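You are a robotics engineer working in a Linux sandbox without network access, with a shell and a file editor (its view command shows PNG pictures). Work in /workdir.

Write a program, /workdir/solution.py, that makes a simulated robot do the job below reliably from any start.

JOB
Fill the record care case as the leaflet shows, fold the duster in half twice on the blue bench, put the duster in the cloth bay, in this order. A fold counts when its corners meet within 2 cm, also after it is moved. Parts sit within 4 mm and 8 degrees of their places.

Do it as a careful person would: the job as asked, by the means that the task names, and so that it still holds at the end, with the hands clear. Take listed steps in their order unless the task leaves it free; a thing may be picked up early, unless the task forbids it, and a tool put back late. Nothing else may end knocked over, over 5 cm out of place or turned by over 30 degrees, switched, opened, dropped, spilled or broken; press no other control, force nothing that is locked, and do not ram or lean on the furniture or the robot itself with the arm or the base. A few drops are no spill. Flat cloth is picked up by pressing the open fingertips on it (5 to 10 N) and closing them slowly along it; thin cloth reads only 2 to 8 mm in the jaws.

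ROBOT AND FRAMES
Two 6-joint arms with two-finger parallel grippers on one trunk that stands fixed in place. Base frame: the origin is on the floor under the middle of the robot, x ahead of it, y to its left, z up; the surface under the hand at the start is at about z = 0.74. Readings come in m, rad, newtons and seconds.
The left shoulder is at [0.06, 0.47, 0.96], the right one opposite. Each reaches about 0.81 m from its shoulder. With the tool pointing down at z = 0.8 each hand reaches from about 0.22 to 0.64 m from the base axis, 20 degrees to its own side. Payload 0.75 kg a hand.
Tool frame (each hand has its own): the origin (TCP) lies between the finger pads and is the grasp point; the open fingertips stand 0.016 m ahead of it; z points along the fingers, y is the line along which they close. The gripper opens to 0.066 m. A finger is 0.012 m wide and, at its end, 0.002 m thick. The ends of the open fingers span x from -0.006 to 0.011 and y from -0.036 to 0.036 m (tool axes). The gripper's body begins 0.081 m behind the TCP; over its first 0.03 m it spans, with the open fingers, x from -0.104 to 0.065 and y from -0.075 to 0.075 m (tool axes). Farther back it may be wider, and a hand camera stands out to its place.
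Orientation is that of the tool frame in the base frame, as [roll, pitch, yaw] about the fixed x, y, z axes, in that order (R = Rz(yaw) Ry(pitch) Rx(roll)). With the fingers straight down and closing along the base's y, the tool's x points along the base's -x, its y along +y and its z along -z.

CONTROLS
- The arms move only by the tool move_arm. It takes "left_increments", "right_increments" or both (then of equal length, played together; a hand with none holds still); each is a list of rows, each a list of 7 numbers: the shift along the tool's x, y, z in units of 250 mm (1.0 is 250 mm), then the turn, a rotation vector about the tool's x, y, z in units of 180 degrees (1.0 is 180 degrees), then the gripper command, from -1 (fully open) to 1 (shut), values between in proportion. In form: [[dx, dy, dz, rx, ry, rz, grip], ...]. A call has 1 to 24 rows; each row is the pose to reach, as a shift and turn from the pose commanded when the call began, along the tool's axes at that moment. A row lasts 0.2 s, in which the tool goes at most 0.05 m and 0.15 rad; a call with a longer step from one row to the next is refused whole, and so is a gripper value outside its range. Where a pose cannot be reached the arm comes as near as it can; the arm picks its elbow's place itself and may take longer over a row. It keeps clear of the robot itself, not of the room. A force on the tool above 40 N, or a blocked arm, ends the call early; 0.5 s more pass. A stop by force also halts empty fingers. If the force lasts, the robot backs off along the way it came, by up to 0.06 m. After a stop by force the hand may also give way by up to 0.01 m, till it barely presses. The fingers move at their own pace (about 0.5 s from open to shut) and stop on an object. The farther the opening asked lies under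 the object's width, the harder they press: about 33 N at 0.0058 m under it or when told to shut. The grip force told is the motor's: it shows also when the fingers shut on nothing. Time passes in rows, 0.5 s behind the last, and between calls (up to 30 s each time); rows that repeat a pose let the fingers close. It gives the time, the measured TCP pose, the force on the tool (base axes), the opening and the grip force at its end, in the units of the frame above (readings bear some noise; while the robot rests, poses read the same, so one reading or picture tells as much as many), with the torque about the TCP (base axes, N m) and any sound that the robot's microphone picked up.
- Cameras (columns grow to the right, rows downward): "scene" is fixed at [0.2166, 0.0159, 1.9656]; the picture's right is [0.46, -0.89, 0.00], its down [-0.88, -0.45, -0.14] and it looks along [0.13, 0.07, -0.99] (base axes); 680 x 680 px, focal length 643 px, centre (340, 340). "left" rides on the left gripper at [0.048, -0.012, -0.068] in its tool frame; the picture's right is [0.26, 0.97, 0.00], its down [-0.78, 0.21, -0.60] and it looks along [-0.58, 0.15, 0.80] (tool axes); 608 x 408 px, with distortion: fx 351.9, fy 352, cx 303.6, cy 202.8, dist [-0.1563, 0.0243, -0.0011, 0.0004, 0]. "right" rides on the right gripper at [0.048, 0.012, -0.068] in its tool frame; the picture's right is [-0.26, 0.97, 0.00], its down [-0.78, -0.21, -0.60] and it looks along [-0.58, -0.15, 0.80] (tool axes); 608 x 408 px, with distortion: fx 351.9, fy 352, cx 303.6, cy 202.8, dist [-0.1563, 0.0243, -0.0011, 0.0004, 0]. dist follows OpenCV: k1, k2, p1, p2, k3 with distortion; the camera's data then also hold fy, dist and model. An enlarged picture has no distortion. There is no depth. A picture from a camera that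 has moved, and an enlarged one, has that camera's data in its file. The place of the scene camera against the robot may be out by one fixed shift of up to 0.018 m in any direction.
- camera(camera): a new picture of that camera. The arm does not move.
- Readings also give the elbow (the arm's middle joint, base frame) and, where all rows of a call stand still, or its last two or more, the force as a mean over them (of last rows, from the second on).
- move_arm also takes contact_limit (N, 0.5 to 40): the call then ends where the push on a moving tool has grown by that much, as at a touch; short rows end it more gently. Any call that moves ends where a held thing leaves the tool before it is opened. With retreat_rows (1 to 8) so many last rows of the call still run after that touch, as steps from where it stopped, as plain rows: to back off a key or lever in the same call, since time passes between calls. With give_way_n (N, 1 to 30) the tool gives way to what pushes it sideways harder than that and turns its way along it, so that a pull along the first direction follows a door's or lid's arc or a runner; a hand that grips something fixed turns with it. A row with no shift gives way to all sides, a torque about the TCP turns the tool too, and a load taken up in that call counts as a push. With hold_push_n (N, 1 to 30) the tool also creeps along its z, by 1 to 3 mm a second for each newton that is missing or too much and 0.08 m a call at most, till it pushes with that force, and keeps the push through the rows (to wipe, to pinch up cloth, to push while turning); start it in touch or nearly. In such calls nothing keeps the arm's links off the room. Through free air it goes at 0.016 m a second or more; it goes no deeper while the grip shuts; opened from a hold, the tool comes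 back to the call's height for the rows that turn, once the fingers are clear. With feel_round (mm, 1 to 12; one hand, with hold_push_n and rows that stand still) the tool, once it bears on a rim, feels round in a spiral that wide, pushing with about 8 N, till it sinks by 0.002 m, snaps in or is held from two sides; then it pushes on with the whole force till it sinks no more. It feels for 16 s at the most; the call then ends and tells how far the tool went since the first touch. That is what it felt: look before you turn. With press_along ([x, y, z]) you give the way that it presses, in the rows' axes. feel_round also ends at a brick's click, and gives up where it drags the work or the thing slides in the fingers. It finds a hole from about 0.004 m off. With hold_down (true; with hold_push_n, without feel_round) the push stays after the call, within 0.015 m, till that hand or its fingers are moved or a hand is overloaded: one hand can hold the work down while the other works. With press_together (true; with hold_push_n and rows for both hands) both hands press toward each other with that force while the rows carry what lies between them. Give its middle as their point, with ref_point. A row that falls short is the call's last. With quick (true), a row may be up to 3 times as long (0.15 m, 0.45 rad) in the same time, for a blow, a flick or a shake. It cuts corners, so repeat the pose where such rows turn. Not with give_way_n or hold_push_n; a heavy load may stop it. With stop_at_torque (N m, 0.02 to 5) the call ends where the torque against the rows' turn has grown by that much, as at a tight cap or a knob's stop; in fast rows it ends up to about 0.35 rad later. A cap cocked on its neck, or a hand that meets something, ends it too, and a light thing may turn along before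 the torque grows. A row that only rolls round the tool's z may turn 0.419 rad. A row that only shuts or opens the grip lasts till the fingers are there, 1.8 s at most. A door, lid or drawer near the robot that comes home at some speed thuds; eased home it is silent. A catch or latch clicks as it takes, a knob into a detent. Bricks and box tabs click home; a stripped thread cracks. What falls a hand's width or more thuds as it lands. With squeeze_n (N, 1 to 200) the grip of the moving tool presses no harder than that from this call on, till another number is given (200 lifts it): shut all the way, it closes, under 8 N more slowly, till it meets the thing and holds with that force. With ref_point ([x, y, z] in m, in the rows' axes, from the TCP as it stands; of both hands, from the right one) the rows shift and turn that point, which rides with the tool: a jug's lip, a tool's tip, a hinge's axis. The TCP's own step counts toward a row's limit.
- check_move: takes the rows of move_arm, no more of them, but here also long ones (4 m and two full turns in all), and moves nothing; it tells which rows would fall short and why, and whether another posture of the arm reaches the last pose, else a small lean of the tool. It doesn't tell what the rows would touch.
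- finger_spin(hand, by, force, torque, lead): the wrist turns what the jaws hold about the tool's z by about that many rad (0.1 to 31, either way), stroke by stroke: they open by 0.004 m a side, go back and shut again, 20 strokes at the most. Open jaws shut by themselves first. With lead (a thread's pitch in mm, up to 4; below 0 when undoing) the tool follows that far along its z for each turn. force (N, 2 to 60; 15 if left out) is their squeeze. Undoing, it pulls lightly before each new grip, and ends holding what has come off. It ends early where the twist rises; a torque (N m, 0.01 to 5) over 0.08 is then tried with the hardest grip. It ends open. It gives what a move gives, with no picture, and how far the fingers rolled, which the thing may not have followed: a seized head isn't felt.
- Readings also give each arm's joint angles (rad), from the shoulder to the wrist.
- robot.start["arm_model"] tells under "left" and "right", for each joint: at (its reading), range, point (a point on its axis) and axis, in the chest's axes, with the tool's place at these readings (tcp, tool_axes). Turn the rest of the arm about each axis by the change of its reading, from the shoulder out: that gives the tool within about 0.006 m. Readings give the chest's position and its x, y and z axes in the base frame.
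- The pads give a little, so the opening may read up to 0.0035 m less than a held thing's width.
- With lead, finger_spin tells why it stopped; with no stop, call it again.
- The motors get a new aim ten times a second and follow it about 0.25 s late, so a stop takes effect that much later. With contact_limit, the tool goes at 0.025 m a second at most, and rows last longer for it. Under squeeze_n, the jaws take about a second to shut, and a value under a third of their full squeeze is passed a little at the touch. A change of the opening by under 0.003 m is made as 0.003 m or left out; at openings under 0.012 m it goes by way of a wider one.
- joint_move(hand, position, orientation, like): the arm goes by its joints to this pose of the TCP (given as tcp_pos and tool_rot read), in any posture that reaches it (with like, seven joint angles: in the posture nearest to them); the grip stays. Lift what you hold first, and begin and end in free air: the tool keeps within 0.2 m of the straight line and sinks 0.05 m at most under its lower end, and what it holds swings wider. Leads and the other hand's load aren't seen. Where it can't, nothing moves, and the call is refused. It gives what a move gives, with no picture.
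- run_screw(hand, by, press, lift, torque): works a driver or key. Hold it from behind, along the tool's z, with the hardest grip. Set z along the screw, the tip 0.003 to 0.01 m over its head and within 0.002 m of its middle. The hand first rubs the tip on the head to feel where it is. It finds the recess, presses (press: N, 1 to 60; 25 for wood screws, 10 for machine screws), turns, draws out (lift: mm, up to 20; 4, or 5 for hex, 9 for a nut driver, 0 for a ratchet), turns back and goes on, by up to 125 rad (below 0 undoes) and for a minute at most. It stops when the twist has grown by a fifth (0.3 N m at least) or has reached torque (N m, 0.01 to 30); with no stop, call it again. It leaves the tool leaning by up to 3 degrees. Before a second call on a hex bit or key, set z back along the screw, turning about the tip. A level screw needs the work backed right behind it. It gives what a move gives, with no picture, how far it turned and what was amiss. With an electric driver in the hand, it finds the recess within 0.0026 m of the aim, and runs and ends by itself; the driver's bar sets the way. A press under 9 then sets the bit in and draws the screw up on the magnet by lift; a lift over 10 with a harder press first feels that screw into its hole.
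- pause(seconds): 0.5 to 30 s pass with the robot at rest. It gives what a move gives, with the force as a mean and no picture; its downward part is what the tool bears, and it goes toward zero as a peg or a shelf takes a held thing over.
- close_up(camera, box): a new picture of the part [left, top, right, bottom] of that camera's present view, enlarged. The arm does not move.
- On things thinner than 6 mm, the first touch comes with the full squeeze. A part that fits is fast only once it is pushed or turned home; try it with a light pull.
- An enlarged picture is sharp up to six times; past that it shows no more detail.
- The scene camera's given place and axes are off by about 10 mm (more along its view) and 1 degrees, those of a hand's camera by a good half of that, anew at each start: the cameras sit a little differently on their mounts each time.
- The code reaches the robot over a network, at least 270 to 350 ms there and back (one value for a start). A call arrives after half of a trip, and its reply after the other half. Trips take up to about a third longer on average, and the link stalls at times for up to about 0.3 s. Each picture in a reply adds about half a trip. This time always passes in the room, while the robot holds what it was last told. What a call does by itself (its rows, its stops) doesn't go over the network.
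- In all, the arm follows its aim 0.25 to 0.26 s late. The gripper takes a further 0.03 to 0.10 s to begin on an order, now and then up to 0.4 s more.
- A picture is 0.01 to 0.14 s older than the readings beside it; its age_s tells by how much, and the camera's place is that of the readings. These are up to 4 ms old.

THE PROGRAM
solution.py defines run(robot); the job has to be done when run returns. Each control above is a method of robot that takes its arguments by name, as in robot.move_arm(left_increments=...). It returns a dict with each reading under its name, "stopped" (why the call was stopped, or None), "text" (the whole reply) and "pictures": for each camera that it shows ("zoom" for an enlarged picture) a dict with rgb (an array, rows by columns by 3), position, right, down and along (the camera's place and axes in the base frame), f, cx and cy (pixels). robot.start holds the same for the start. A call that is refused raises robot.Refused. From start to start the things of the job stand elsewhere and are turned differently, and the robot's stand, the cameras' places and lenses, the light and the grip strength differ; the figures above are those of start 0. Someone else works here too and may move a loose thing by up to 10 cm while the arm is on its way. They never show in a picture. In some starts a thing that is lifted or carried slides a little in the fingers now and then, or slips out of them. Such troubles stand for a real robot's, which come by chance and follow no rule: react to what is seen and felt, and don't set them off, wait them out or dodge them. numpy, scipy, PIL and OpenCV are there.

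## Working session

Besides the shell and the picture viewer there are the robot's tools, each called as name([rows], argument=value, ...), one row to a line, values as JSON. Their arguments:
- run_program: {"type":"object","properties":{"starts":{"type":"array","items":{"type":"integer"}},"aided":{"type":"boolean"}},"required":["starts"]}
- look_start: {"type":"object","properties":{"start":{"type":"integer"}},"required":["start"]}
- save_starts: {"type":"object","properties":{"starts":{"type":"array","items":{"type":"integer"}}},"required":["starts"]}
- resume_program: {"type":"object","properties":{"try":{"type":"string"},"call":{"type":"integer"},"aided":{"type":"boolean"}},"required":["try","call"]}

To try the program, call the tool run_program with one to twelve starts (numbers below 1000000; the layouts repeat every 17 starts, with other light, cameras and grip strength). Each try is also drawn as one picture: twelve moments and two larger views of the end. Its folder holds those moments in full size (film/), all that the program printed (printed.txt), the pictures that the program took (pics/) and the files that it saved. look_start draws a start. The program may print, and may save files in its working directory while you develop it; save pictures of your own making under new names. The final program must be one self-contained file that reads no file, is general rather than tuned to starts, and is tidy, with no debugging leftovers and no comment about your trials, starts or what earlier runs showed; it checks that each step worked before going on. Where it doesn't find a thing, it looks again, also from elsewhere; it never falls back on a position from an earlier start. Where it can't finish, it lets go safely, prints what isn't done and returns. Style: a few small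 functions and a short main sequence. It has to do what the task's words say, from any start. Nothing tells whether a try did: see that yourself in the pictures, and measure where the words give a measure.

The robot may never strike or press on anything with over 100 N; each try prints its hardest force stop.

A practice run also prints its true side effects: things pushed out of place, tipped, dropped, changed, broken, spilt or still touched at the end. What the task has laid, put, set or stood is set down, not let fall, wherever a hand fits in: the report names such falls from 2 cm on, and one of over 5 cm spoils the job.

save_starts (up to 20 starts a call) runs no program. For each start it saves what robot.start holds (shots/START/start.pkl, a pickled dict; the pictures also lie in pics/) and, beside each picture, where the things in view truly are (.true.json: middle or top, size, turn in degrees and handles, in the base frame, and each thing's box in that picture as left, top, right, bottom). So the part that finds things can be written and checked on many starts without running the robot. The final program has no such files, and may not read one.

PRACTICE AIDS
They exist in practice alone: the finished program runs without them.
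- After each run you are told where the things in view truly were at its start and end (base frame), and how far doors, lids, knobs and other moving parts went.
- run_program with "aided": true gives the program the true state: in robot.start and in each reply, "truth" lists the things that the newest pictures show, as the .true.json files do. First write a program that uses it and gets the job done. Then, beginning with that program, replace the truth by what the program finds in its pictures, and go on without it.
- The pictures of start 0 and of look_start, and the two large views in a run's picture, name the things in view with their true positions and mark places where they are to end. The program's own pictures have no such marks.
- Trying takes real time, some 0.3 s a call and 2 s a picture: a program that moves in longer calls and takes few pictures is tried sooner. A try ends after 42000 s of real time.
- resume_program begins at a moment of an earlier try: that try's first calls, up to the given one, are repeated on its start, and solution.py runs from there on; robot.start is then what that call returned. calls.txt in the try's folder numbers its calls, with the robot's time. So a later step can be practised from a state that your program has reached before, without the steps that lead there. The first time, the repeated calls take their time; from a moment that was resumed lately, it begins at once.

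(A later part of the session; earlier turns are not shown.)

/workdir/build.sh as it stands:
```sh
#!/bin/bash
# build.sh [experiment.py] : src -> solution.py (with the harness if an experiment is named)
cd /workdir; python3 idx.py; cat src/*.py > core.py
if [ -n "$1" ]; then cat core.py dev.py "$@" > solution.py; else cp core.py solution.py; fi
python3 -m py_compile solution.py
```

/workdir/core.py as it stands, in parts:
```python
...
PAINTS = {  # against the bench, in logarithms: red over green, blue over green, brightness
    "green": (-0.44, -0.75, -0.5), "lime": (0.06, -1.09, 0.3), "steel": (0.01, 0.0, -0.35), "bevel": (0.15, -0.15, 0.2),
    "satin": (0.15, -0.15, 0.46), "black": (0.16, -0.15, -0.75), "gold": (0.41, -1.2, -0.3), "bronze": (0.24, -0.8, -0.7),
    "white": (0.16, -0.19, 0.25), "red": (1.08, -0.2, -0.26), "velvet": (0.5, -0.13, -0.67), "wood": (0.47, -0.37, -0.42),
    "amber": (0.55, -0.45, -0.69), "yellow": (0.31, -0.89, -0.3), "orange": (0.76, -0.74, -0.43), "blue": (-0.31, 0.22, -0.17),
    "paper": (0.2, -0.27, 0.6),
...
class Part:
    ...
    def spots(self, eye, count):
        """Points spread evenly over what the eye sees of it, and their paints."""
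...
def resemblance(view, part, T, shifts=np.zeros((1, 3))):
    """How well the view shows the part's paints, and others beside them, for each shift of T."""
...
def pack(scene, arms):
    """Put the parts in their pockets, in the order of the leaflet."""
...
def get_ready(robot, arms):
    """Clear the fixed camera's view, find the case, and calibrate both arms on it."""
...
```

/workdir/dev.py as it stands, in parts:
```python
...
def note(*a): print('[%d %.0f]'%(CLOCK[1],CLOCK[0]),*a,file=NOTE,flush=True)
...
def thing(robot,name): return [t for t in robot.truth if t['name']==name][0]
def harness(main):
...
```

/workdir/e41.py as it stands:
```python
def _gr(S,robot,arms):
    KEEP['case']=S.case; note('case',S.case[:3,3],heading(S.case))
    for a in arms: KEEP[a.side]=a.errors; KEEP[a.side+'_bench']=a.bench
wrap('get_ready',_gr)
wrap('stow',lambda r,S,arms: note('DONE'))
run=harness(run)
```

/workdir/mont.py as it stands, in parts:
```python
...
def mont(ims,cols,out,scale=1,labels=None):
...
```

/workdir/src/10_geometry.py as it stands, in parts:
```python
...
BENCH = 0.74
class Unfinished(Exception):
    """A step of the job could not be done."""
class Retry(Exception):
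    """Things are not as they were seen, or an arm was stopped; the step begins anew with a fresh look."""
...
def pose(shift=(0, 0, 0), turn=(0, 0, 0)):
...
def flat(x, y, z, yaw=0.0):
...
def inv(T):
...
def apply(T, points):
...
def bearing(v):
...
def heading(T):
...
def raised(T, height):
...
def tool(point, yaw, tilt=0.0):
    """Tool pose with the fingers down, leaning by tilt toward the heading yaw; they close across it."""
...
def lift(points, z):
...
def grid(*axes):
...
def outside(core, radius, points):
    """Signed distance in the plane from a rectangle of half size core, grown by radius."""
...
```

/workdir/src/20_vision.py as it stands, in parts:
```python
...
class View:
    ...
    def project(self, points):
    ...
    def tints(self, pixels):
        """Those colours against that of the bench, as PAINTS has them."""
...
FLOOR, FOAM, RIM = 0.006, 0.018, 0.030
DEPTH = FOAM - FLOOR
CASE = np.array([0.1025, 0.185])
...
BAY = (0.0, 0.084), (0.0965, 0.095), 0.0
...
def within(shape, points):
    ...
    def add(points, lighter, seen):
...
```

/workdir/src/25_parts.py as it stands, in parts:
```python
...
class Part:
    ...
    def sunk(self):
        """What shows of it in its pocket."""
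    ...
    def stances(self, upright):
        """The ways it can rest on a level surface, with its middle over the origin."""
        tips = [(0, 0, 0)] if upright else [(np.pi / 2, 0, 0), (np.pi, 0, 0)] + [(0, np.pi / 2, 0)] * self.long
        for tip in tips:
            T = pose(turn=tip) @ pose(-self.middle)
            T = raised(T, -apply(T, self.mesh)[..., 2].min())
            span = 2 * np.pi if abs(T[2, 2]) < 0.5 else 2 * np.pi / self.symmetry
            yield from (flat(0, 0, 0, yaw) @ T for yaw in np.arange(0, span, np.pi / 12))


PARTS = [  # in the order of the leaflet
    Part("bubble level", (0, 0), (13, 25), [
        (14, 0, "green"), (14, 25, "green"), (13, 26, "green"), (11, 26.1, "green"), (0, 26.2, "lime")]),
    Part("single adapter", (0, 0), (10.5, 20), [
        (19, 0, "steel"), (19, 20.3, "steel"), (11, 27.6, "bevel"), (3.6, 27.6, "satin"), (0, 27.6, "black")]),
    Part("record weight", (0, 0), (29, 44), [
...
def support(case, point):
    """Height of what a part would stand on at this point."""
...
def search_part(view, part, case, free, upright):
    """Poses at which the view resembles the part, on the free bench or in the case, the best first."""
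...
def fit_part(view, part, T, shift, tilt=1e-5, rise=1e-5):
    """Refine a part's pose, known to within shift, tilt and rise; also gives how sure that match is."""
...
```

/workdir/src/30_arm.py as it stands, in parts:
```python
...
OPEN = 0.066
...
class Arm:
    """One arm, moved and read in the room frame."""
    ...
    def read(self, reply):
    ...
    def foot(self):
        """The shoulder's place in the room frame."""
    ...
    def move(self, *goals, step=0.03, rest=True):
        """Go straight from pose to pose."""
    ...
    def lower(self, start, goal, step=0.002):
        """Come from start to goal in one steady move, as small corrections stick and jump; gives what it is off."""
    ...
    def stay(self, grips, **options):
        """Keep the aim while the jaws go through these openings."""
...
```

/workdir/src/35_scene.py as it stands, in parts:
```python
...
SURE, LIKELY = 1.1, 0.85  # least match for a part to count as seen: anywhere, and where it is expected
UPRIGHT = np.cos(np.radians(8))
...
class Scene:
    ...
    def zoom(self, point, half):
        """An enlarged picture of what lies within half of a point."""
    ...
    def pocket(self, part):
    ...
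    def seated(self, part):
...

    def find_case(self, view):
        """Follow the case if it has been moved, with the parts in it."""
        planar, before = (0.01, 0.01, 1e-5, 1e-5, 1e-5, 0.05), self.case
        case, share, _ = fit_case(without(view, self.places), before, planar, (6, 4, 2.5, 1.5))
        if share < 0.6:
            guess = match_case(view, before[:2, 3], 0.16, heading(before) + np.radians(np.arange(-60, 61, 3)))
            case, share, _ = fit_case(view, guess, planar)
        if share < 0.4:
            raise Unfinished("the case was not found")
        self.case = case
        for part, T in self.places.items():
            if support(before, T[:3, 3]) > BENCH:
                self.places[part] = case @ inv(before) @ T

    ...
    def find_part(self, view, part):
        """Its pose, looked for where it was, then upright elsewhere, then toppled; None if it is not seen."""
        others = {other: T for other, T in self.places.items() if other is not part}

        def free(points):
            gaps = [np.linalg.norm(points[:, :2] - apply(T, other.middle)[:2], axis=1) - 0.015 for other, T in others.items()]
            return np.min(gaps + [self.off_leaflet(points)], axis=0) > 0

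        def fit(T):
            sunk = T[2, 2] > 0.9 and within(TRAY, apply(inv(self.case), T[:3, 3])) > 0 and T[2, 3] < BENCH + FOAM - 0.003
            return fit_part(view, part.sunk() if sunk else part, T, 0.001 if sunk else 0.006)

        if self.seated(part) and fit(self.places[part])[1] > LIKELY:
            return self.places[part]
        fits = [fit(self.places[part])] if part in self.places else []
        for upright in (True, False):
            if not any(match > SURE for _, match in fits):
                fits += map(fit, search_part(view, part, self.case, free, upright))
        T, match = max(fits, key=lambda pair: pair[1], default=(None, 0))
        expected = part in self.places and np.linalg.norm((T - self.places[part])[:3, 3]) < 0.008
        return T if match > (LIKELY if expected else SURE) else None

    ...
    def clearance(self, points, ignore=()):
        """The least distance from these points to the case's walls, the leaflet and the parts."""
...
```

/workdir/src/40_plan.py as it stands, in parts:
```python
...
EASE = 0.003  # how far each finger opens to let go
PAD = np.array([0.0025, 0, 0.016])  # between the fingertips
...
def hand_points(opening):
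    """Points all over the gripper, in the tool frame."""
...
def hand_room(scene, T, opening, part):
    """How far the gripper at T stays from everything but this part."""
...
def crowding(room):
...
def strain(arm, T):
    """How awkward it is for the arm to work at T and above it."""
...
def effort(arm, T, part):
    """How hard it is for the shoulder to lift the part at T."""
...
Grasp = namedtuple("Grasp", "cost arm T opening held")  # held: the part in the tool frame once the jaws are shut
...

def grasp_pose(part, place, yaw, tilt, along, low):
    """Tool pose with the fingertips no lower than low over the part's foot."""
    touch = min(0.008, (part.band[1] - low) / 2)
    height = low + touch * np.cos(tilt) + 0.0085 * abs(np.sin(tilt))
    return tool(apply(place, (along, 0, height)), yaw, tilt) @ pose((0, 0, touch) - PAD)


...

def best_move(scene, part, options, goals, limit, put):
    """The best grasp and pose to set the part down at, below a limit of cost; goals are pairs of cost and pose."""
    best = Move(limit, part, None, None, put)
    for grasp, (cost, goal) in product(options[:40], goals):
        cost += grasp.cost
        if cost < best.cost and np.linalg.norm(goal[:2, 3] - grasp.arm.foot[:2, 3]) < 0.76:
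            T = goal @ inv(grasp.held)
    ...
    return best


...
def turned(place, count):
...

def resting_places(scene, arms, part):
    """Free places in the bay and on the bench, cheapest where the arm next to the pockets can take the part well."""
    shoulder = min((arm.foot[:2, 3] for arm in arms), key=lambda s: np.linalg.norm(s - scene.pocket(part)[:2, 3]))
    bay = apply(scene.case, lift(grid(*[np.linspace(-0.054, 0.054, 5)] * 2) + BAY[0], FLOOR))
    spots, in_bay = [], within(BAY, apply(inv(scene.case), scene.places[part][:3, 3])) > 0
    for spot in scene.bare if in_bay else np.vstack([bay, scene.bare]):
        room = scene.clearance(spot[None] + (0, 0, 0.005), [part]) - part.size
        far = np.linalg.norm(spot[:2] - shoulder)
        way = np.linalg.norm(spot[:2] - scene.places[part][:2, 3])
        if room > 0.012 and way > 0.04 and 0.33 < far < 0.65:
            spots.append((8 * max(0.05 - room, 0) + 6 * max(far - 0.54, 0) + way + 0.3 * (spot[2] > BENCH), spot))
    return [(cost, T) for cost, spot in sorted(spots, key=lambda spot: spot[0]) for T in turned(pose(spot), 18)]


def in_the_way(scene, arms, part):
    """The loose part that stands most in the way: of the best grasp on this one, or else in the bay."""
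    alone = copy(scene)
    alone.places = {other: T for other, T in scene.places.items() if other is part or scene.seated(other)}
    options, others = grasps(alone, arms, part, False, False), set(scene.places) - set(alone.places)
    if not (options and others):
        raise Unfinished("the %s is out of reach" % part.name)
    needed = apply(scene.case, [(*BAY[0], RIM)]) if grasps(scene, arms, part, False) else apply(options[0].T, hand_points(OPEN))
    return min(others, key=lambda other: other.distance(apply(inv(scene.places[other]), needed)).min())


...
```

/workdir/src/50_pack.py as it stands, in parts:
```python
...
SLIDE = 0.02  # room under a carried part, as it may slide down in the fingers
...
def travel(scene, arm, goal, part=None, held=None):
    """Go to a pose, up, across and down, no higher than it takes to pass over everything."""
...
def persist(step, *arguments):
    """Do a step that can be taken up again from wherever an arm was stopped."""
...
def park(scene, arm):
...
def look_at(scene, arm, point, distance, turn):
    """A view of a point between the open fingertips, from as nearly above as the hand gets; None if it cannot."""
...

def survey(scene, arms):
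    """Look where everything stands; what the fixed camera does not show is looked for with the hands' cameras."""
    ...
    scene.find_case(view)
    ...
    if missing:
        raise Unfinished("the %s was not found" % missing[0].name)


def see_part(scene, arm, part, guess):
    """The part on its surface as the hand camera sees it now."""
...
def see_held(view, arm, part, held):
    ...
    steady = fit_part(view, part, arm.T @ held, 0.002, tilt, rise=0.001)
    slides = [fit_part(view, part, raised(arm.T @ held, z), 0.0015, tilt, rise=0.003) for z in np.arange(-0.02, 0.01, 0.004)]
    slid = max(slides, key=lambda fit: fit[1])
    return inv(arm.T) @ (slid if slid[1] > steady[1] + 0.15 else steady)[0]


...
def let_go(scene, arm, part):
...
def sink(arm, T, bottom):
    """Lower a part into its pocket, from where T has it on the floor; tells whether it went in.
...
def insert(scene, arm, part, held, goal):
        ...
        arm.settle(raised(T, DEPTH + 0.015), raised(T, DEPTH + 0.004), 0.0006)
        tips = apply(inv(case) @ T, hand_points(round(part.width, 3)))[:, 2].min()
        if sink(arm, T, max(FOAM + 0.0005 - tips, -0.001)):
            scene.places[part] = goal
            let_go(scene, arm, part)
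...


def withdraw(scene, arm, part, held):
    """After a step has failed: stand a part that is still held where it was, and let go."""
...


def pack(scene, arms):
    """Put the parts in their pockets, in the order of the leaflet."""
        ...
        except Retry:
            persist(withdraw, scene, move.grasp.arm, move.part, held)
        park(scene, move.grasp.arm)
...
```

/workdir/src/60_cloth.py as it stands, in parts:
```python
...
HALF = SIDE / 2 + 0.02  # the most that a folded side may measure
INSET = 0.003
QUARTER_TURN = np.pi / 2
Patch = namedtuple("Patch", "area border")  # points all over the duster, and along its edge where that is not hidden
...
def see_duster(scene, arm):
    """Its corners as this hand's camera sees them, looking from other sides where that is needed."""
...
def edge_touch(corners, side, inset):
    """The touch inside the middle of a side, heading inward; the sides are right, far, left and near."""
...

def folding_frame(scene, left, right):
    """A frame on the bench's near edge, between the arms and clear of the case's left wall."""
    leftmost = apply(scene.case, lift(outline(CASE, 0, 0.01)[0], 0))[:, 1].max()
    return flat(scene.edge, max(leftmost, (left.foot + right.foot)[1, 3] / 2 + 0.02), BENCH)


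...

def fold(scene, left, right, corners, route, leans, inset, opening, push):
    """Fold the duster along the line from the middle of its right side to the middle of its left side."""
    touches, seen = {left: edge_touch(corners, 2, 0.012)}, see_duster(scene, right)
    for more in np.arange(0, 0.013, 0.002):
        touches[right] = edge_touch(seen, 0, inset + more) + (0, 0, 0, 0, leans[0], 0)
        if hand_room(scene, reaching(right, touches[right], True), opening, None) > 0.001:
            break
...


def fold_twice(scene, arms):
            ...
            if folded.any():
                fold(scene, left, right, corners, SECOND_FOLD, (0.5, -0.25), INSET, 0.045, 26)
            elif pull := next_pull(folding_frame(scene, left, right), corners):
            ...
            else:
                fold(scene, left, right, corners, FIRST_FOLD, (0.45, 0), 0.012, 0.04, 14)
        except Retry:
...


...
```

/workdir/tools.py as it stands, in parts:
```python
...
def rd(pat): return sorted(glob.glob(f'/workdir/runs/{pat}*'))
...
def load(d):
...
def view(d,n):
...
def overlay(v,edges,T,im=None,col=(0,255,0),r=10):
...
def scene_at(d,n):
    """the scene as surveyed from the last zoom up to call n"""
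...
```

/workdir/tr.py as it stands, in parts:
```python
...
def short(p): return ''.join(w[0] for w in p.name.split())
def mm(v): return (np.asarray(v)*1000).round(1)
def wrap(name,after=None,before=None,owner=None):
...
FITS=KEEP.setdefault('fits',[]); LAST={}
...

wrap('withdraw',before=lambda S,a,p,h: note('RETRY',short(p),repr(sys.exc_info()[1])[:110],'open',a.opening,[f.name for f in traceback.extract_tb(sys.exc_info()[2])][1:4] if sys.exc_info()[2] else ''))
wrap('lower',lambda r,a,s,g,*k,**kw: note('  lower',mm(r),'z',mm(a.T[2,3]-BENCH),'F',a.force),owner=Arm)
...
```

```bash
cd /workdir && sed -n '/^\[120 /,/^\[181 /p' runs/127_start71/notes.txt | grep -v "lower\|move \|SURVEY\| case " | sed -E 's/  +/ /g' | cut -c1-150 | head -24; python3 - <<'E'
from tools import *
for r,a,b in (('127_start71',118,185),('091_start0',140,200)):
    D=load(rd(r)[0])
    for n,name,c,t,T in D['keep']['truth']:
        if a<n<b and 'pod' in name: 
            f=[x for x in D['keep']['fits'] if x[0]==n and x[1]==name]
            print(r,n,'true yaw',t['yaw'],'fit',np.degrees(heading(f[0][2])).round(1) if f else '', 'hand',np.degrees(bearing(T[:3,1])).round(1))
E
grep -h -B3 "SEATED sb True m 0.29" runs/1[23][67]*/notes.txt | cut -c1-150
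```

```text
[120 312] PLAN ssp insert right cost 0.69 tilt 6.9 at [ 653.4 -318.1] to [ 368.6 -304.2 746. ] q [ 35. 20. 125. -11. 38. 132.]
[122 318] see_part [-0. 0.4 1.3] m 1.73 TRUE-ERR [-0.5, -0.4, 1.2]
[125 326] jaws 0 28.9
[128 338] held [-1. -0.9 1.4] tilt 1.6 m 1.20 open 0.0289 TRUE-ERR [0.3, 0.4, -0.1] prior [-0.2, 1.4, -1.5]
[132 350] SINK False
[134 352] held [ 0.1 -0.3 0.3] tilt 1.4 m 1.23 open 0.0289 TRUE-ERR [0.2, 0.1, 0.2] prior [0.2, 0.2, -0.0]
[136 358] SINK False
[138 360] held [-0.1 0.3 1. ] tilt 1.0 m 1.04 open 0.0289 TRUE-ERR [-0.6, 0.1, 0.6] prior [-0.1, 0.1, -0.4]
[140 367] SINK False
[142 369] held [-0.2 -0.1 1.3] tilt 0.9 m 1.09 open 0.0289 TRUE-ERR [0.1, -0.3, 0.7] prior [0.3, -0.3, -0.6]
[145 378] SINK False
[147 380] held [-0.2 0.8 0.8] tilt 0.5 m 0.93 open 0.0289 TRUE-ERR [-0.9, -0.0, 0.8] prior [0.0, 0.1, -0.0]
[149 387] SINK False
[151 389] held [-0.1 0.3 0.4] tilt 0.5 m 0.97 open 0.029 TRUE-ERR [-1.2, 0.2, 0.8] prior [-0.7, 0.2, 0.4]
[153 396] SINK False
[155 398] held [-0.1 1.1 0.9] tilt 0.4 m 0.96 open 0.029 TRUE-ERR [-2.7, -0.3, 1.5] prior [-1.5, -0.2, 0.6]
[157 404] SINK False
[159 407] held [0.3 0.4 0.3] tilt 0.7 m 1.00 open 0.029 TRUE-ERR [-2.2, -0.1, 1.9] prior [-1.7, -0.3, 1.6]
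[161 413] SINK False
[162 416] RETRY ssp Retry('the spare stylus pod does not go in') open 0.0291 insert
[167 433] jaws 35.4 35.1
[171 442] PLAN ssp insert right cost 0.67 tilt 0.0 at [ 655.3 -314. ] to [ 368.9 -304. 746. ] q [ 32. 19. 128. -2. 33. -59.]
[174 454] RETRY ssp Retry('the spare stylus pod is not where it was') open 0.0471 take
[176 458] jaws 35.4 35.1
127_start71 122 true yaw -89.0 fit 92.3 hand -177.9
127_start71 128 true yaw 89.0 fit -89.8 hand 0.5
127_start71 128 true yaw 89.0 fit -89.8 hand 0.5
127_start71 134 true yaw 90.0 fit -89.6 hand 0.8
127_start71 134 true yaw 90.0 fit -89.6 hand 0.8
127_start71 138 true yaw 90.0 fit -89.8 hand 1.2
127_start71 138 true yaw 90.0 fit -89.8 hand 1.2
127_start71 142 true yaw 91.0 fit -88.7 hand 1.8
127_start71 142 true yaw 91.0 fit -88.7 hand 1.8
127_start71 147 true yaw 90.0 fit -90.0 hand 1.3
127_start71 147 true yaw 90.0 fit -90.0 hand 1.3
127_start71 151 true yaw 90.0 fit -89.5 hand 2.1
127_start71 151 true yaw 90.0 fit -89.5 hand 2.1
127_start71 155 true yaw 90.0 fit -89.1 hand 2.2
127_start71 155 true yaw 90.0 fit -89.1 hand 2.2
127_start71 159 true yaw 90.0 fit -89.6 hand 1.7
127_start71 159 true yaw 90.0 fit -89.6 hand 1.7
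127_start71 183 true yaw -88.0 fit 2.9 hand 93.7
091_start0 142 true yaw -48.0 fit 41.3 hand 130.7
091_start0 148 true yaw 180.0 fit -91.2 hand -0.7
091_start0 148 true yaw 180.0 fit -91.2 hand -0.7
091_start0 154 true yaw -179.0 fit -90.1 hand 0.0
091_start0 154 true yaw -179.0 fit -90.1 hand 0.0
091_start0 159 true yaw -180.0 fit -90.7 hand -0.3
091_start0 159 true yaw -180.0 fit -90.7 hand -0.3
091_start0 164 true yaw -180.0 fit -90.3 hand -0.2
091_start0 164 true yaw -180.0 fit -90.3 hand -0.2
091_start0 170 true yaw -180.0 fit -90.8 hand -0.3
091_start0 170 true yaw -180.0 fit -90.8 hand -0.3
091_start0 175 true yaw -180.0 fit -90.6 hand -0.3
091_start0 175 true yaw -180.0 fit -90.6 hand -0.3
091_start0 181 true yaw -180.0 fit -90.6 hand -0.2
091_start0 181 true yaw -180.0 fit -90.6 hand -0.2
091_start0 186 true yaw -180.0 fit -90.6 hand 0.0
091_start0 186 true yaw -180.0 fit -90.6 hand 0.0
[236 606]   jaws 24.0 24.5
[237 608]   move [0.1 0.7 0.6] z 72.0 F [ 3.1  1.4 -1.4]
[238 608]  case [0. 0. 0.] tilt 0.0 share 0.89
[238 608] SEATED sb True m 0.29 [0. 0. 0.] perch 0.24 [0. 0. 4.] 0.0
```

```bash
cd /workdir && cp -r src bak/src_136 && python3 - <<'E'
import re
def sub(f,a,b):
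    s=open(f).read(); assert s.count(a)==1,(f,a,s.count(a)); open(f,'w').write(s.replace(a,b))
f='src/25_parts.py'
sub(f,'''        """The ways it can rest on a level surface, with its middle over the origin."""
        tips = [(0, 0, 0)] if upright else [(np.pi / 2, 0, 0), (np.pi, 0, 0)] + [(0, np.pi / 2, 0)] * self.long
''','''        """The ways it can stand, or else lie or lean, on a level surface, with its middle over the origin."""
        tips = [(0, 0, 0)] if upright else [(tip, 0, 0) for tip in (np.pi / 2, 0.55, 1.1, 2, np.pi)] + [(0, 0.4, 0)] * self.long
''')
sub(f,'''            span = 2 * np.pi if abs(T[2, 2]) < 0.5 else''','''            span = 2 * np.pi if abs(T[2, 2]) < 0.99 else''')
f='src/35_scene.py'
sub(f,'''            return fit_part(view, part.sunk() if sunk else part, T, 0.001 if sunk else 0.006)
''','''            return fit_part(view, part.sunk() if sunk else part, T, 0.001 if sunk else 0.006, tilt)
''')
sub(f,'''        def fit(T):
''','''        def fit(T, tilt=1e-5):
''')
sub(f,'''        for upright in (True, False):
            if not any(match > SURE for _, match in fits):
                fits += map(fit, search_part(view, part, self.case, free, upright))
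''','''        for upright, tilt in ((True, 1e-5), (False, 0.15)):
            if not any(match > SURE for _, match in fits):
                fits += [fit(T, tilt) for T in search_part(view, part, self.case, free, upright)]
''')
sub(f,'''    def find_case(self, view):''','''    def astray(self, part):
        """Whether it has toppled, or rests on the foam or on a wall of the case."""
        T = inv(self.case) @ self.places[part]
        free = max(outside(CASE, 0, T[:3, 3]), within(BAY, T[:3, 3])) > part.width / 2 - 0.003
        return not self.seated(part) and not (free and T[2, 2] > UPRIGHT)

    def find_case(self, view):''')
f='src/40_plan.py'
s=open(f).read()
a=s.index('def grasp_pose'); b=s.index('def best_move')
s=s[:a]+'''def lying(place):
    return place[2, 2] < 0.7


def grasp_pose(part, place, yaw, tilt, along, low):
    """Tool pose with the fingertips no nearer than low to the part's foot, and clear of what it lies on."""
    touch = part.width / 2 - 0.007 if lying(place) else min(0.008, (part.band[1] - low) / 2)
    height = low + touch * np.cos(tilt) + 0.0085 * abs(np.sin(tilt))
    return place @ tool((along, 0, height), yaw, tilt) @ pose((0, 0, touch) - PAD)


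def grasps(scene, arms, part, direct, lifting=True):
    """The ways to take a part where it is, the best first. As they shut, the jaws turn it by the skew.

    The tilt counts from the part's own axis, so that one which lies is taken from its top end if that can be done.
    """
    place, found = scene.places[part], []
    alongs = (0, -0.014, 0.014, -0.027, 0.027) if part.long else (0,)
    skews = (0,) if part.round else (0, -0.15, 0.15) if direct else (0, -0.15, 0.15, -0.3, 0.3, -0.45, 0.45)
    gaps = (0.009, 0.0055, EASE) if scene.astray(part) else (0.009, 0.0055)
    tilts = np.arange(0, 0.5 if direct else 2.4 if lying(place) else 0.92, 0.06)
    low = part.band[0] if direct or part.band[0] > 0.015 or scene.astray(part) else part.band[0] - 0.005
    for arm, turn, along, skew, sign in product(arms, range(part.symmetry), alongs, skews, (1, -1)[:1 + lying(place)]):
        yaw, known = 2 * np.pi * turn / part.symmetry, len(found)
        for tilt in sign * tilts:
            T = grasp_pose(part, place, yaw + skew, tilt, along, low)
            if T[2, 2] > -0.55 or abs(T[2, 1]) > 0.25 or len(found) >= known + 6:
                continue
            cost = strain(arm, T) + abs(tilt) + 1.2 * abs(skew) + 10 * abs(along) + (effort(arm, T, part) if lifting else 0)
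            for gap in gaps if cost < np.inf else ():
                opening = min(part.width / np.cos(skew) + 0.035 * abs(np.tan(skew)) + 2 * gap, OPEN)
                room = hand_room(scene, T, opening, part)
                if room > min(gap / 2, 0.003):
                    held = inv(grasp_pose(part, place, yaw, tilt, along, low)) @ place
                    found.append(Grasp(cost + crowding(room) + 40 * (0.009 - gap) + 2 * abs(T[2, 1]), arm, T, opening, held))
    return sorted(found, key=lambda grasp: grasp.cost)


'''+s[b:]
a=s.index('def resting_places'); b=s.index('def in_the_way')
s=s[:a]+'''def resting_places(scene, arms, part):
    """Free places in the bay and on the bench, cheapest where the arm next to the pockets can take the part well.

    One that lies can also be laid down again, with its top toward that arm.
    """
    shoulder = min((arm.foot[:3, 3] for arm in arms), key=lambda s: np.linalg.norm(s - scene.pocket(part)[:3, 3]))
    bay = apply(scene.case, lift(grid(*[np.linspace(-0.054, 0.054, 5)] * 2) + BAY[0], FLOOR))
    place, goals = scene.places[part], []
    in_bay = within(BAY, apply(inv(scene.case), place[:3, 3])) > 0 and not scene.astray(part)
    for spot in scene.bare if in_bay else np.vstack([bay, scene.bare]):
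        room = scene.clearance(spot[None] + (0, 0, 0.005), [part]) - part.size
        far, way = (np.linalg.norm((spot - point)[:2]) for point in (shoulder, place[:3, 3]))
        if room > 0.012 and way > 0.04 and 0.33 < far < 0.65:
            cost = 8 * max(0.05 - room, 0) + 6 * max(far - 0.54, 0) + way + 0.3 * (spot[2] > BENCH)
            goals += [(cost, T) for T in turned(pose(spot), 18)]
            if lying(place) and room > 0.09:
                stance = pose(spot, (0, 0, bearing(spot - shoulder) - np.pi / 2))
                goals += [(cost + 3 + abs(yaw), stance @ flat(0, 0, 0, yaw) @ next(part.stances(False))) for yaw in (0, -0.5, 0.5)]
    return sorted(goals, key=lambda goal: goal[0])


'''+s[b:]
open(f,'w').write(s)
f='src/50_pack.py'
sub(f,'''def survey(scene, arms):''','''def inspect(scene, arms, part):
    """Look from close by how a part that is astray rests, as the fixed camera cannot tell its height."""
    guess = scene.places[part]
    middle = apply(guess, part.middle)
    arm, ray = min(arms, key=lambda arm: np.linalg.norm(arm.foot[:3, 3] - middle)), scene.whole.T[:3, 3] - middle
    if view := look_at(scene, arm, middle, 0.2, 0):
        fits = [fit_part(view, part, pose(z * ray / ray[2]) @ guess, 0.006, 0.2, rise=0.005) for z in np.arange(-0.01, 0.035, 0.008)]
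        T, match = max(fits, key=lambda fit: fit[1])
        lowest = min(apply(T, part.mesh).reshape(-1, 3), key=lambda point: point[2])
        gap = lowest[2] - support(scene.case, lowest)
        if match > LIKELY:
            scene.places[part] = raised(T, -gap) if abs(gap) < 0.004 else T
        park(scene, arm)


def survey(scene, arms):''')
sub(f,'''        raise Unfinished("the %s was not found" % missing[0].name)
''','''        raise Unfinished("the %s was not found" % missing[0].name)
    for part in filter(scene.astray, PARTS):
        inspect(scene, arms, part)
''')
sub(f,'''    slides = [fit_part(view, part, raised(arm.T @ held, z), 0.0015, tilt, rise=0.003) for z in np.arange(-0.02, 0.01, 0.004)]
    slid = max(slides, key=lambda fit: fit[1])
    return inv(arm.T) @ (slid if slid[1] > steady[1] + 0.15 else steady)[0]
''','''    slides = [fit_part(view, part, raised(arm.T @ held, z), 0.0015, tilt, rise=0.003) for z in np.arange(-0.02, 0.018, 0.004)]
    slid = max(slides, key=lambda fit: fit[1])
    T, match = slid if slid[1] > steady[1] + 0.15 else steady
    if match < 0.5 or abs(arm.opening - part.width) > 0.005:
        raise Retry("the %s has slipped in the fingers" % part.name)
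    return inv(arm.T) @ T
''')
sub(f,'''        tips = apply(inv(case) @ T, hand_points(round(part.width, 3)))[:, 2].min()
        if sink(arm, T, max(FOAM + 0.0005 - tips, -0.001)):
''','''        bottom = max(FOAM + 0.0005 - apply(inv(case) @ T, hand_points(round(part.width, 3)))[:, 2].min(), -0.001)
        if bottom > DEPTH / 2:
            raise Retry("the %s is held too near its foot" % part.name)
        if sink(arm, T, bottom):
''')
s=open(f).read()
a=s.index('def withdraw'); b=s.index('def pack')
s=s[:a]+'''def withdraw(scene, arms, move, held):
    """After a step has failed: set down a part that is still held, by feel as it may have slid, and let go."""
    arm, part = move.grasp.arm, move.part
    if held is not None and arm.grip == 0 and arm.opening > 0.005:
        T = scene.places[part] @ inv(held)
        if np.linalg.norm((arm.T - T)[:2, 3]) > 0.008:
            goal = best_move(scene, part, [move.grasp], resting_places(scene, arms, part), np.inf, set_down).goal
            T = T if goal is None else goal @ inv(held)
            travel(scene, arm, raised(T, 2 * SLIDE), part, inv(T) @ raised(T @ held, -SLIDE))
        for height in np.arange(0, arm.T[2, 3] - T[2, 3], 0.008)[::-1]:
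            if arm.lower(arm.T, raised(T, height))[2] > 0.005:
                break
        scene.places[part] = T @ held
    let_go(scene, arm, part)


'''+s[b:]
s=s.replace("persist(withdraw, scene, move.grasp.arm, move.part, held)","persist(withdraw, scene, arms, move, held)")
open(f,'w').write(s)
f='src/60_cloth.py'
sub(f,"INSET = 0.003\n","")
sub(f,'''def fold(scene, left, right, corners, route, leans, inset, opening, push):
    """Fold the duster along the line from the middle of its right side to the middle of its left side."""
    touches, seen = {left: edge_touch(corners, 2, 0.012)}, see_duster(scene, right)
    for more in np.arange(0, 0.013, 0.002):
        touches[right] = edge_touch(seen, 0, inset + more) + (0, 0, 0, 0, leans[0], 0)
''','''def fold(scene, left, right, corners, route, leans, nearer, opening, push):
    """Fold the duster along the line from the middle of its right side to the middle of its left side."""
    touches, seen = {left: edge_touch(corners, 2, 0.012)}, see_duster(scene, right)
    for inset in np.arange(0.01, 0.023, 0.002):
        touches[right] = edge_touch(seen, 0, inset) + (-nearer, 0, 0, 0, leans[0], 0)
''')
sub(f,"(0.5, -0.25), INSET, 0.045, 26)","(0.5, -0.25), 0.0025, 0.045, 27)")
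sub(f,"(0.45, 0), 0.012, 0.04, 14)","(0.45, 0), 0, 0.04, 14)")
sub('tr.py',"wrap('withdraw',before=lambda S,a,p,h: note('RETRY',short(p),repr(sys.exc_info()[1])[:110],'open',a.opening,","wrap('withdraw',before=lambda S,arms,m,h: note('RETRY',short(m.part),repr(sys.exc_info()[1])[:110],'open',m.grasp.arm.opening,")
E
cat >> tr.py <<'E'
def axis(T): return (np.degrees(np.arccos(T[2,2])).round().item(),np.degrees(bearing(T[:3,2])).round().item())
wrap('inspect',lambda r,S,arms,p: (FITS.append((LAST['n'],p.name,S.places[p])),note('INSPECT',short(p),mm(apply(S.places[p],p.middle)),axis(S.places[p]),'m %.2f'%LAST['m'],'was',mm(apply(LAST['was'],p.middle)),axis(LAST['was']),'true',S.robot.truth and mm(apply(room(S.robot,S),thing(S.robot,p.name)['centre'])))),before=lambda S,arms,p: LAST.update(was=S.places[p]))
E
grep -h "END" runs/136_start{81,86}/notes.txt runs/135*/notes.txt | cut -c1-120; grep -n "INTO_BAY = " -A2 src/60_cloth.py
```

```text
[419 1244] TRUE END [[96,121,16],[94,126,19],[96,131,17],[95,131,15]] d [ 6 10 10  6  6  2] top 0.762
[460 1273] TRUE END [[96,118,13],[96,121,18],[96,123,17],[96,122,16]] d [6 6 5 2 2 1] top 0.769
237:INTO_BAY = [
238-    (0.04, 0.222, 0.052, 0.68, 0.3, 0.3), (0.07, 0.165, 0.052, 0.3, 0.3, 0.3), (0.058, 0.115, 0.04, -0.08, 0.3, 0.2),
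239-    (0.005, 0.074, 0.022, -0.48, 0.3, 0.2), (-0.056, 0.026, 0.014, -0.68, 0.3, 0.2)]
```

```bash
cd /workdir && python3 - <<'E'
f='src/60_cloth.py'; s=open(f).read()
a=s.index("    (0.04, 0.222, 0.052, 0.68"); b=s.index("\n\n\ndef folding_frame")
s=s[:a]+"""    (0.04, 0.222, 0.052, 0.68, 0.3, 0.3), (0.066, 0.172, 0.052, 0.3, 0.3, 0.3), (0.05, 0.13, 0.042, -0.08, 0.3, 0.2),
    (0, 0.086, 0.024, -0.45, 0.3, 0.2), (-0.056, 0.026, 0.014, -0.62, 0.3, 0.2)]"""+s[b:]
open(f,'w').write(s)
E
cat > e61.py <<'E'
# packing only, with made-up slips on the first carry of some parts
DROPPED=set(); _travel=travel
def travel(S,arm,goal,part=None,held=None):
    if part is None or part in DROPPED or short(part) not in WHICH: return _travel(S,arm,goal,part,held)
    DROPPED.add(part); start=arm.aim[:3,3].copy(); share=RNG.uniform(0.15,0.9); way=np.linalg.norm((goal-arm.T)[:2,3])
    def row(aim):
        if np.linalg.norm((aim[:3,3]-start)[:2])>share*way: arm.grip=min(part.width+0.012,OPEN)
        return Arm.row(arm,aim)
    arm.row=row
    try:
        with suppress(Retry): _travel(S,arm,goal,part,held)
    finally: del arm.row
    arm.stay([min(part.width+0.012,OPEN)]*2); raise Retry('made-up slip %.2f'%share)
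def main(robot):
    global RNG,WHICH
    RNG=np.random.default_rng(int(abs(robot.start['left_tcp_pos'][0])*1e4)); WHICH=['sfb','sb','wb','rb',str(RNG.choice(['bl','sa','ssp']))]
    arms=[Arm(robot,'left'),Arm(robot,'right')]; S=get_ready(robot,arms)
    for _ in range(4):
        try: pack(S,arms); note('DONE'); break
        except Unfinished as e:
            note('FAILED',e); bad=[p for p in PARTS if p.name in str(e)]
            if not bad: raise
            S.zoom(apply(room(robot,S),thing(robot,bad[0].name)['centre']),0.1); note('true',thing(robot,bad[0].name))
            PARTS.remove(bad[0])
run=harness(main)
E
./build.sh tr.py trc.py e61.py; cat t10.py | head -30
```

```text
from tools import *
import time,sys
from t8 import startview
class Rb: pass
def world(n):
    st=pickle.load(open(f'shots/{n}/start.pkl','rb')); r=Rb(); r.start=st; arms=[Arm(r,s) for s in ('left','right')]
    S=Scene.__new__(Scene); V=View(st['pictures']['scene']); tr={}
    for f in glob.glob(f'shots/{n}/pics/*.true.json')+glob.glob(f'shots/{n+34}/pics/*.true.json'):
        for t in json.load(open(f))['things']: tr[t['name']]=t
    c=tr['cloth bay']; S.case=flat(*c['top'][:2],BENCH,np.radians(c['yaw']+90))@pose((0,-0.084,0))
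    S.places={p:flat(*tr[p.name]['centre'][:2],BENCH,np.radians(tr[p.name]['yaw'])) for p in PARTS}; S.find_leaflet(V); S.find_bare(V); return S,arms
def tilt(T): return np.degrees(np.arccos(-T[2,2]))
if __name__=='__main__':
  for n in eval(sys.argv[1]):
    S,arms=world(n); out=[]; t=time.time()
    try:
      for p in PARTS:
        for k in range(5):
            cost,o,g,goal,put=plan_move(S,arms,p); T=goal@inv(g.held)
            r1,r2=hand_room(S,g.T,g.opening,o),hand_room(S,T,o.width+2*EASE,o)
            S.places[o]=goal; out.append('%s%s:%s%.0f(%.0f,%.0f)'%(''.join(w[0] for w in o.name.split()),'' if S.seated(o) else '~%.2f'%np.linalg.norm(goal[:2,3]-g.arm.shoulder[:2,3]) if put is drag else '*' if goal[2,3]>0.743 else '#',g.arm.side[0],tilt(g.T),r1*1000,r2*1000))
            if S.seated(p): break
    except Unfinished as e: out.append(str(e))
    print(n,'%.0fs'%(time.time()-t),*out,flush=True)
```

run_program(starts=[100,101,102,103], aided=true)

```text
start 100: the program ran to its end; ended at 118 s after 48 calls; force stops 0; side effects: none; picture: runs/141_start100/film.png
truly, at the start (base frame, m): wash bottle middle [0.535, -0.074, 0.788], turned -87.0 degrees; stylus fluid bottle middle [0.601, -0.242, 0.771], turned -55.0 degrees; stylus brush middle [0.53, -0.347, 0.761], turned -104.0 degrees; record weight middle [0.599, -0.072, 0.762], turned -87.0 degrees; single adapter middle [0.55, -0.168, 0.754], turned -98.0 degrees; bubble level middle [0.639, -0.189, 0.753], turned -92.0 degrees; record brush middle [0.595, 0.032, 0.755], turned -62.0 degrees; spare stylus pod middle [0.613, -0.309, 0.756], turned -64.0 degrees; duster middle [0.47, 0.271, 0.742], its own corners [[0.301, 0.39, 0.741], [0.341, 0.115, 0.741], [0.637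, 0.146, 0.741], [0.594, 0.439, 0.741]], 98% lying open; blue bench top [0.625, 0.1, 0.74], turned -90.0 degrees; cloth bay top [0.4, -0.071, 0.746], turned -90.0 degrees; record care case middle [0.4, -0.155, 0.755], turned -90.0 degrees
truly, at the end (base frame, m): wash bottle middle [0.535, -0.074, 0.788], turned -87.0 degrees; stylus fluid bottle middle [0.601, -0.242, 0.771], turned -55.0 degrees; stylus brush middle [0.53, -0.347, 0.761], turned -104.0 degrees; record weight middle [0.599, -0.072, 0.762], turned -87.0 degrees; single adapter middle [0.55, -0.168, 0.754], turned -98.0 degrees; bubble level middle [0.639, -0.189, 0.753], turned -92.0 degrees; record brush middle [0.595, 0.032, 0.755], turned -62.0 degrees; spare stylus pod middle [0.613, -0.309, 0.756], turned -64.0 degrees; duster middle [0.47, 0.271, 0.742], its own corners [[0.301, 0.39, 0.741], [0.341, 0.115, 0.741], [0.637, 0.146, 0.741], [0.594, 0.439, 0.741]], 98% lying open; blue bench top [0.625, 0.1, 0.74], turned -90.0 degrees; cloth bay top [0.4, -0.071, 0.746], turned -90.0 degrees; record care case middle [0.4, -0.155, 0.755], turned -90.0 degrees; leaflet middle [0.819, -0.002, 0.873], turned -102.0 degrees
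KeyError: 'case'

start 101: the program ran to its end; ended at 119 s after 48 calls; force stops 0; side effects: none; picture: runs/141_start101/film.png
truly, at the start (base frame, m): wash bottle middle [0.649, -0.145, 0.788], turned -81.0 degrees; stylus fluid bottle middle [0.598, -0.219, 0.771], turned -103.0 degrees; stylus brush middle [0.595, -0.339, 0.761], turned -55.0 degrees; record weight middle [0.63, -0.061, 0.762], turned -107.0 degrees; single adapter middle [0.55, -0.142, 0.754], turned -84.0 degrees; bubble level middle [0.562, -0.269, 0.753], turned -77.0 degrees; record brush middle [0.574, 0.05, 0.755], turned -65.0 degrees; spare stylus pod middle [0.635, -0.287, 0.756], turned -115.0 degrees; duster middle [0.47, 0.271, 0.742], its own corners [[0.301, 0.39, 0.741], [0.341, 0.115, 0.741], [0.637, 0.146, 0.741], [0.594, 0.438, 0.741]], 98% lying open; blue bench top [0.625, 0.1, 0.74], turned -90.0 degrees; cloth bay top [0.4, -0.071, 0.746], turned -90.0 degrees; record care case middle [0.4, -0.155, 0.755], turned -90.0 degrees
truly, at the end (base frame, m): wash bottle middle [0.649, -0.145, 0.788], turned -81.0 degrees; stylus fluid bottle middle [0.598, -0.219, 0.771], turned -103.0 degrees; stylus brush middle [0.595, -0.339, 0.761], turned -55.0 degrees; record weight middle [0.63, -0.061, 0.762], turned -107.0 degrees; single adapter middle [0.55, -0.142, 0.754], turned -84.0 degrees; bubble level middle [0.562, -0.269, 0.753], turned -77.0 degrees; record brush middle [0.574, 0.05, 0.755], turned -65.0 degrees; spare stylus pod middle [0.635, -0.287, 0.756], turned -115.0 degrees; duster middle [0.47, 0.271, 0.742], its own corners [[0.301, 0.39, 0.741], [0.341, 0.115, 0.741], [0.637, 0.146, 0.741], [0.594, 0.438, 0.741]], 98%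 lying open; blue bench top [0.625, 0.1, 0.74], turned -90.0 degrees; cloth bay top [0.4, -0.071, 0.746], turned -90.0 degrees; record care case middle [0.4, -0.155, 0.755], turned -90.0 degrees; leaflet middle [0.79, -0.204, 0.873], turned -88.0 degrees
KeyError: 'case'

start 102: the program ran to its end; ended at 1037 s after 448 calls; force stops 0; side effects: none; picture: runs/141_start102/film.png
truly, at the start (base frame, m): wash bottle middle [0.678, -0.133, 0.788], turned -106.0 degrees; stylus fluid bottle middle [0.601, -0.178, 0.771], turned -86.0 degrees; stylus brush middle [0.559, -0.227, 0.761], turned -109.0 degrees; record weight middle [0.553, -0.098, 0.762], turned -86.0 degrees; single adapter middle [0.544, -0.159, 0.754], turned -90.0 degrees; bubble level middle [0.65, -0.189, 0.753], turned -57.0 degrees; record brush middle [0.554, 0.023, 0.755], turned -112.0 degrees; spare stylus pod middle [0.63, -0.328, 0.756], turned -48.0 degrees; duster middle [0.47, 0.271, 0.742], its own corners [[0.301, 0.39, 0.741], [0.341, 0.115, 0.741], [0.637, 0.146, 0.741], [0.594, 0.438, 0.741]], 98% lying open; blue bench top [0.625, 0.1, 0.74], turned -90.0 degrees; cloth bay top [0.4, -0.071, 0.746], turned -90.0 degrees; record care case middle [0.4, -0.155, 0.755], turned -90.0 degrees
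truly, at the end (base frame, m): wash bottle middle [0.678, -0.133, 0.788], turned -106.0 degrees; stylus fluid bottle middle [0.601, -0.178, 0.771], turned -86.0 degrees; stylus brush middle [0.559, -0.227, 0.761], turned -109.0 degrees; record weight middle [0.553, -0.098, 0.762], turned -86.0 degrees; single adapter middle [0.544, -0.159, 0.754], turned -90.0 degrees; bubble level middle [0.65, -0.189, 0.753], turned -57.0 degrees; record brush middle [0.554, 0.023, 0.755], turned -112.0 degrees; spare stylus pod middle [0.63, -0.328, 0.756], turned -48.0 degrees; duster middle [0.47, 0.271, 0.742], its own corners [[0.301, 0.39, 0.741], [0.341, 0.115, 0.741], [0.637, 0.146, 0.741], [0.594, 0.438, 0.741]], 98% lying open; blue bench top [0.625, 0.1, 0.74], turned -90.0 degrees; cloth bay top [0.4, -0.071, 0.746], turned -90.0 degrees; record care case middle [0.4, -0.155, 0.755], turned -90.0 degrees; leaflet middle [0.856, -0.052, 0.873], turned -82.0 degrees
KeyError: 'case'

start 103: the program ran to its end; ended at 115 s after 48 calls; force stops 0; side effects: none; picture: runs/141_start103/film.png
truly, at the start (base frame, m): wash bottle middle [0.651, -0.145, 0.788], turned -109.0 degrees; stylus fluid bottle middle [0.596, -0.24, 0.771], turned -86.0 degrees; stylus brush middle [0.539, -0.373, 0.761], turned -102.0 degrees; record weight middle [0.619, -0.073, 0.762], turned -94.0 degrees; single adapter middle [0.542, -0.129, 0.754], turned -108.0 degrees; bubble level middle [0.643, -0.209, 0.753], turned -93.0 degrees; record brush middle [0.581, 0.018, 0.755], turned -45.0 degrees; spare stylus pod middle [0.547, -0.258, 0.756], turned -78.0 degrees; duster middle [0.47, 0.271, 0.742], its own corners [[0.301, 0.39, 0.741], [0.341,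 0.115, 0.741], [0.637, 0.146, 0.741], [0.594, 0.438, 0.741]], 98% lying open; blue bench top [0.625, 0.1, 0.74], turned -90.0 degrees; cloth bay top [0.4, -0.071, 0.746], turned -90.0 degrees; record care case middle [0.4, -0.155, 0.755], turned -90.0 degrees
truly, at the end (base frame, m): wash bottle middle [0.651, -0.145, 0.788], turned -109.0 degrees; stylus fluid bottle middle [0.596, -0.24, 0.771], turned -86.0 degrees; stylus brush middle [0.539, -0.373, 0.761], turned -102.0 degrees; record weight middle [0.619, -0.073, 0.762], turned -94.0 degrees; single adapter middle [0.542, -0.129, 0.754], turned -108.0 degrees; bubble level middle [0.643, -0.209, 0.753], turned -93.0 degrees; record brush middle [0.581, 0.018, 0.755], turned -45.0 degrees; spare stylus pod middle [0.547, -0.258, 0.756], turned -78.0 degrees; duster middle [0.47, 0.271, 0.742], its own corners [[0.301, 0.39, 0.741], [0.341, 0.115, 0.741], [0.637, 0.146, 0.741], [0.594, 0.438, 0.741]], 98% lying open; blue bench top [0.625, 0.1, 0.74], turned -90.0 degrees; cloth bay top [0.4, -0.071, 0.746], turned -90.0 degrees; leaflet middle [0.796, -0.077, 0.873], turned -91.0 degrees; record care case middle [0.4, -0.155, 0.755], turned -90.0 degrees
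KeyError: 'case'
```

```bash
cd /workdir && python3 - <<'E'
s=open('e41.py').read(); a=s.index("wrap('stow'")
open('tr.py','a').write(s[:a]); open('e41.py','w').write(s[a:])
E
sed -E 's/  +/ /g' runs/141_start102/notes.txt | cut -c1-170 | head -14; cat ov.py; python3 - <<'E'
from tools import *
d=rd('141_start102')[0]; print([v['n'] for v in load(d)['views']][:30])
E
```

```text
[44 99] SURVEY [] case [ 392.8 -145.8] 1.1
[44 99] PLAN bl insert right cost 1.03 tilt 27.5 at [ 644. -175.1] to [ 395.8 -303.7 746. ] q [ 35. 35. 102. -22. 64. 135.]
[47 110] RETRY bl Retry('the bubble level is not where it was') open 0.046 ['take', 'g', 'see_part']
[49 114] jaws 34.0 34.0
[50 116] move [-1. -0.7 2.3] z 96.6 F [-5. -2.5 -2. ]
[54 124] SURVEY [] case [ 392.8 -145.8] 1.1
[54 124] PLAN bl insert right cost 1.03 tilt 27.5 at [ 644. -175.1] to [ 395.8 -303.7 746. ] q [ 35. 35. 102. -22. 64. 135.]
[57 133] RETRY bl Retry('the bubble level is not where it was') open 0.046 ['take', 'g', 'see_part']
[59 137] jaws 34.0 34.0
[60 140] move [ 0.5 -0.1 1. ] z 94.0 F [ 2.9 1.9 -0.8]
[64 148] SURVEY [] case [ 392.8 -145.8] 1.1
[64 148] PLAN bl insert right cost 1.03 tilt 27.5 at [ 644. -175.1] to [ 395.8 -303.7 746. ] q [ 35. 35. 102. -22. 64. 135.]
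[67 156] RETRY bl Retry('the bubble level is not where it was') open 0.046 ['take', 'g', 'see_part']
[69 160] jaws 34.0 34.0
# ov.py RUN n,n,n [cols] : views with the fits made in them
from tools import *
import sys
P={p.name:p for p in PARTS}; ims=[]; lab=[]
for arg in sys.argv[1:]:
    pat,ns=arg.split(':'); d=rd(pat)[0]; D=load(d)
    for n in eval(ns+','):
        n=min(v['n'] for v in D['views'] if v['n']>=n); V=view(d,n); im=overlay(V,lambda e:(np.zeros((1,3)),np.ones((1,3))),np.eye(4))
        for m,name,T in D['keep'].get('fits',[]):
            if m==n: im=overlay(V,case_edges if name=='case' else P[name].edges,T,im,(0,255,0) if name!='case' else (255,0,255),r=14)
        ims.append(im[::-1,::-1] if im.shape[0]==408 else cv2.resize(im,(408,408),interpolation=cv2.INTER_AREA)); lab.append(n)
mont(ims,3 if len(ims)>4 else 2,'v/a.png',labels=lab,scale=0.8 if len(ims)>4 else 1)
[3, 4, 7, 9, 11, 13, 15, 17, 19, 21, 26, 28, 30, 33, 35, 37, 39, 41, 44, 47, 54, 57, 64, 67, 74, 77, 84, 87, 94, 97]
```

```bash
cd /workdir && cat > t45.py <<'E'
from tools import *
d=rd('141_start102')[0]; S,V=scene_at(d,44); p=PARTS[0]; g=S.places[p]; ims=[]
for n in (47,57):
    v=view(d,n); T,m=fit_part(v,p,g,0.004,rise=0.001); print(m,(T-g)[:3,3]*1000,resemblance(v,p,T),v.bench)
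    eye=apply(inv(T),v.T[:3,3]); sp,pa=p.spots(eye,80); t=v.tints(v.project(apply(T,sp))[None])[0]
    for k in set(pa): print(k,PAINTS[k],np.median(t[pa==k],0),(pa==k).sum())
    ims.append(overlay(v,p.edges,T)[::-1,::-1] if n==47 else v.rgb[::-1,::-1])
mont(ims,2,'v/a.png',labels=['a','b'],scale=1)
E
python3 t45.py
```

```text
Traceback (most recent call last):
  File "/workdir/t45.py", line 2, in <module>
    d=rd('141_start102')[0]; S,V=scene_at(d,44); p=PARTS[0]; g=S.places[p]; ims=[]
                                 ~~~~~~~~^^^^^^
  File "/workdir/tools.py", line 44, in scene_at
    D=load(d); S=Scene.__new__(Scene); S.case=D['keep']['case']; S.places={}; S.whole=view(d,D['views'][0]['n'])
                                              ~~~~~~~~~^^^^^^^^
KeyError: 'case'
```

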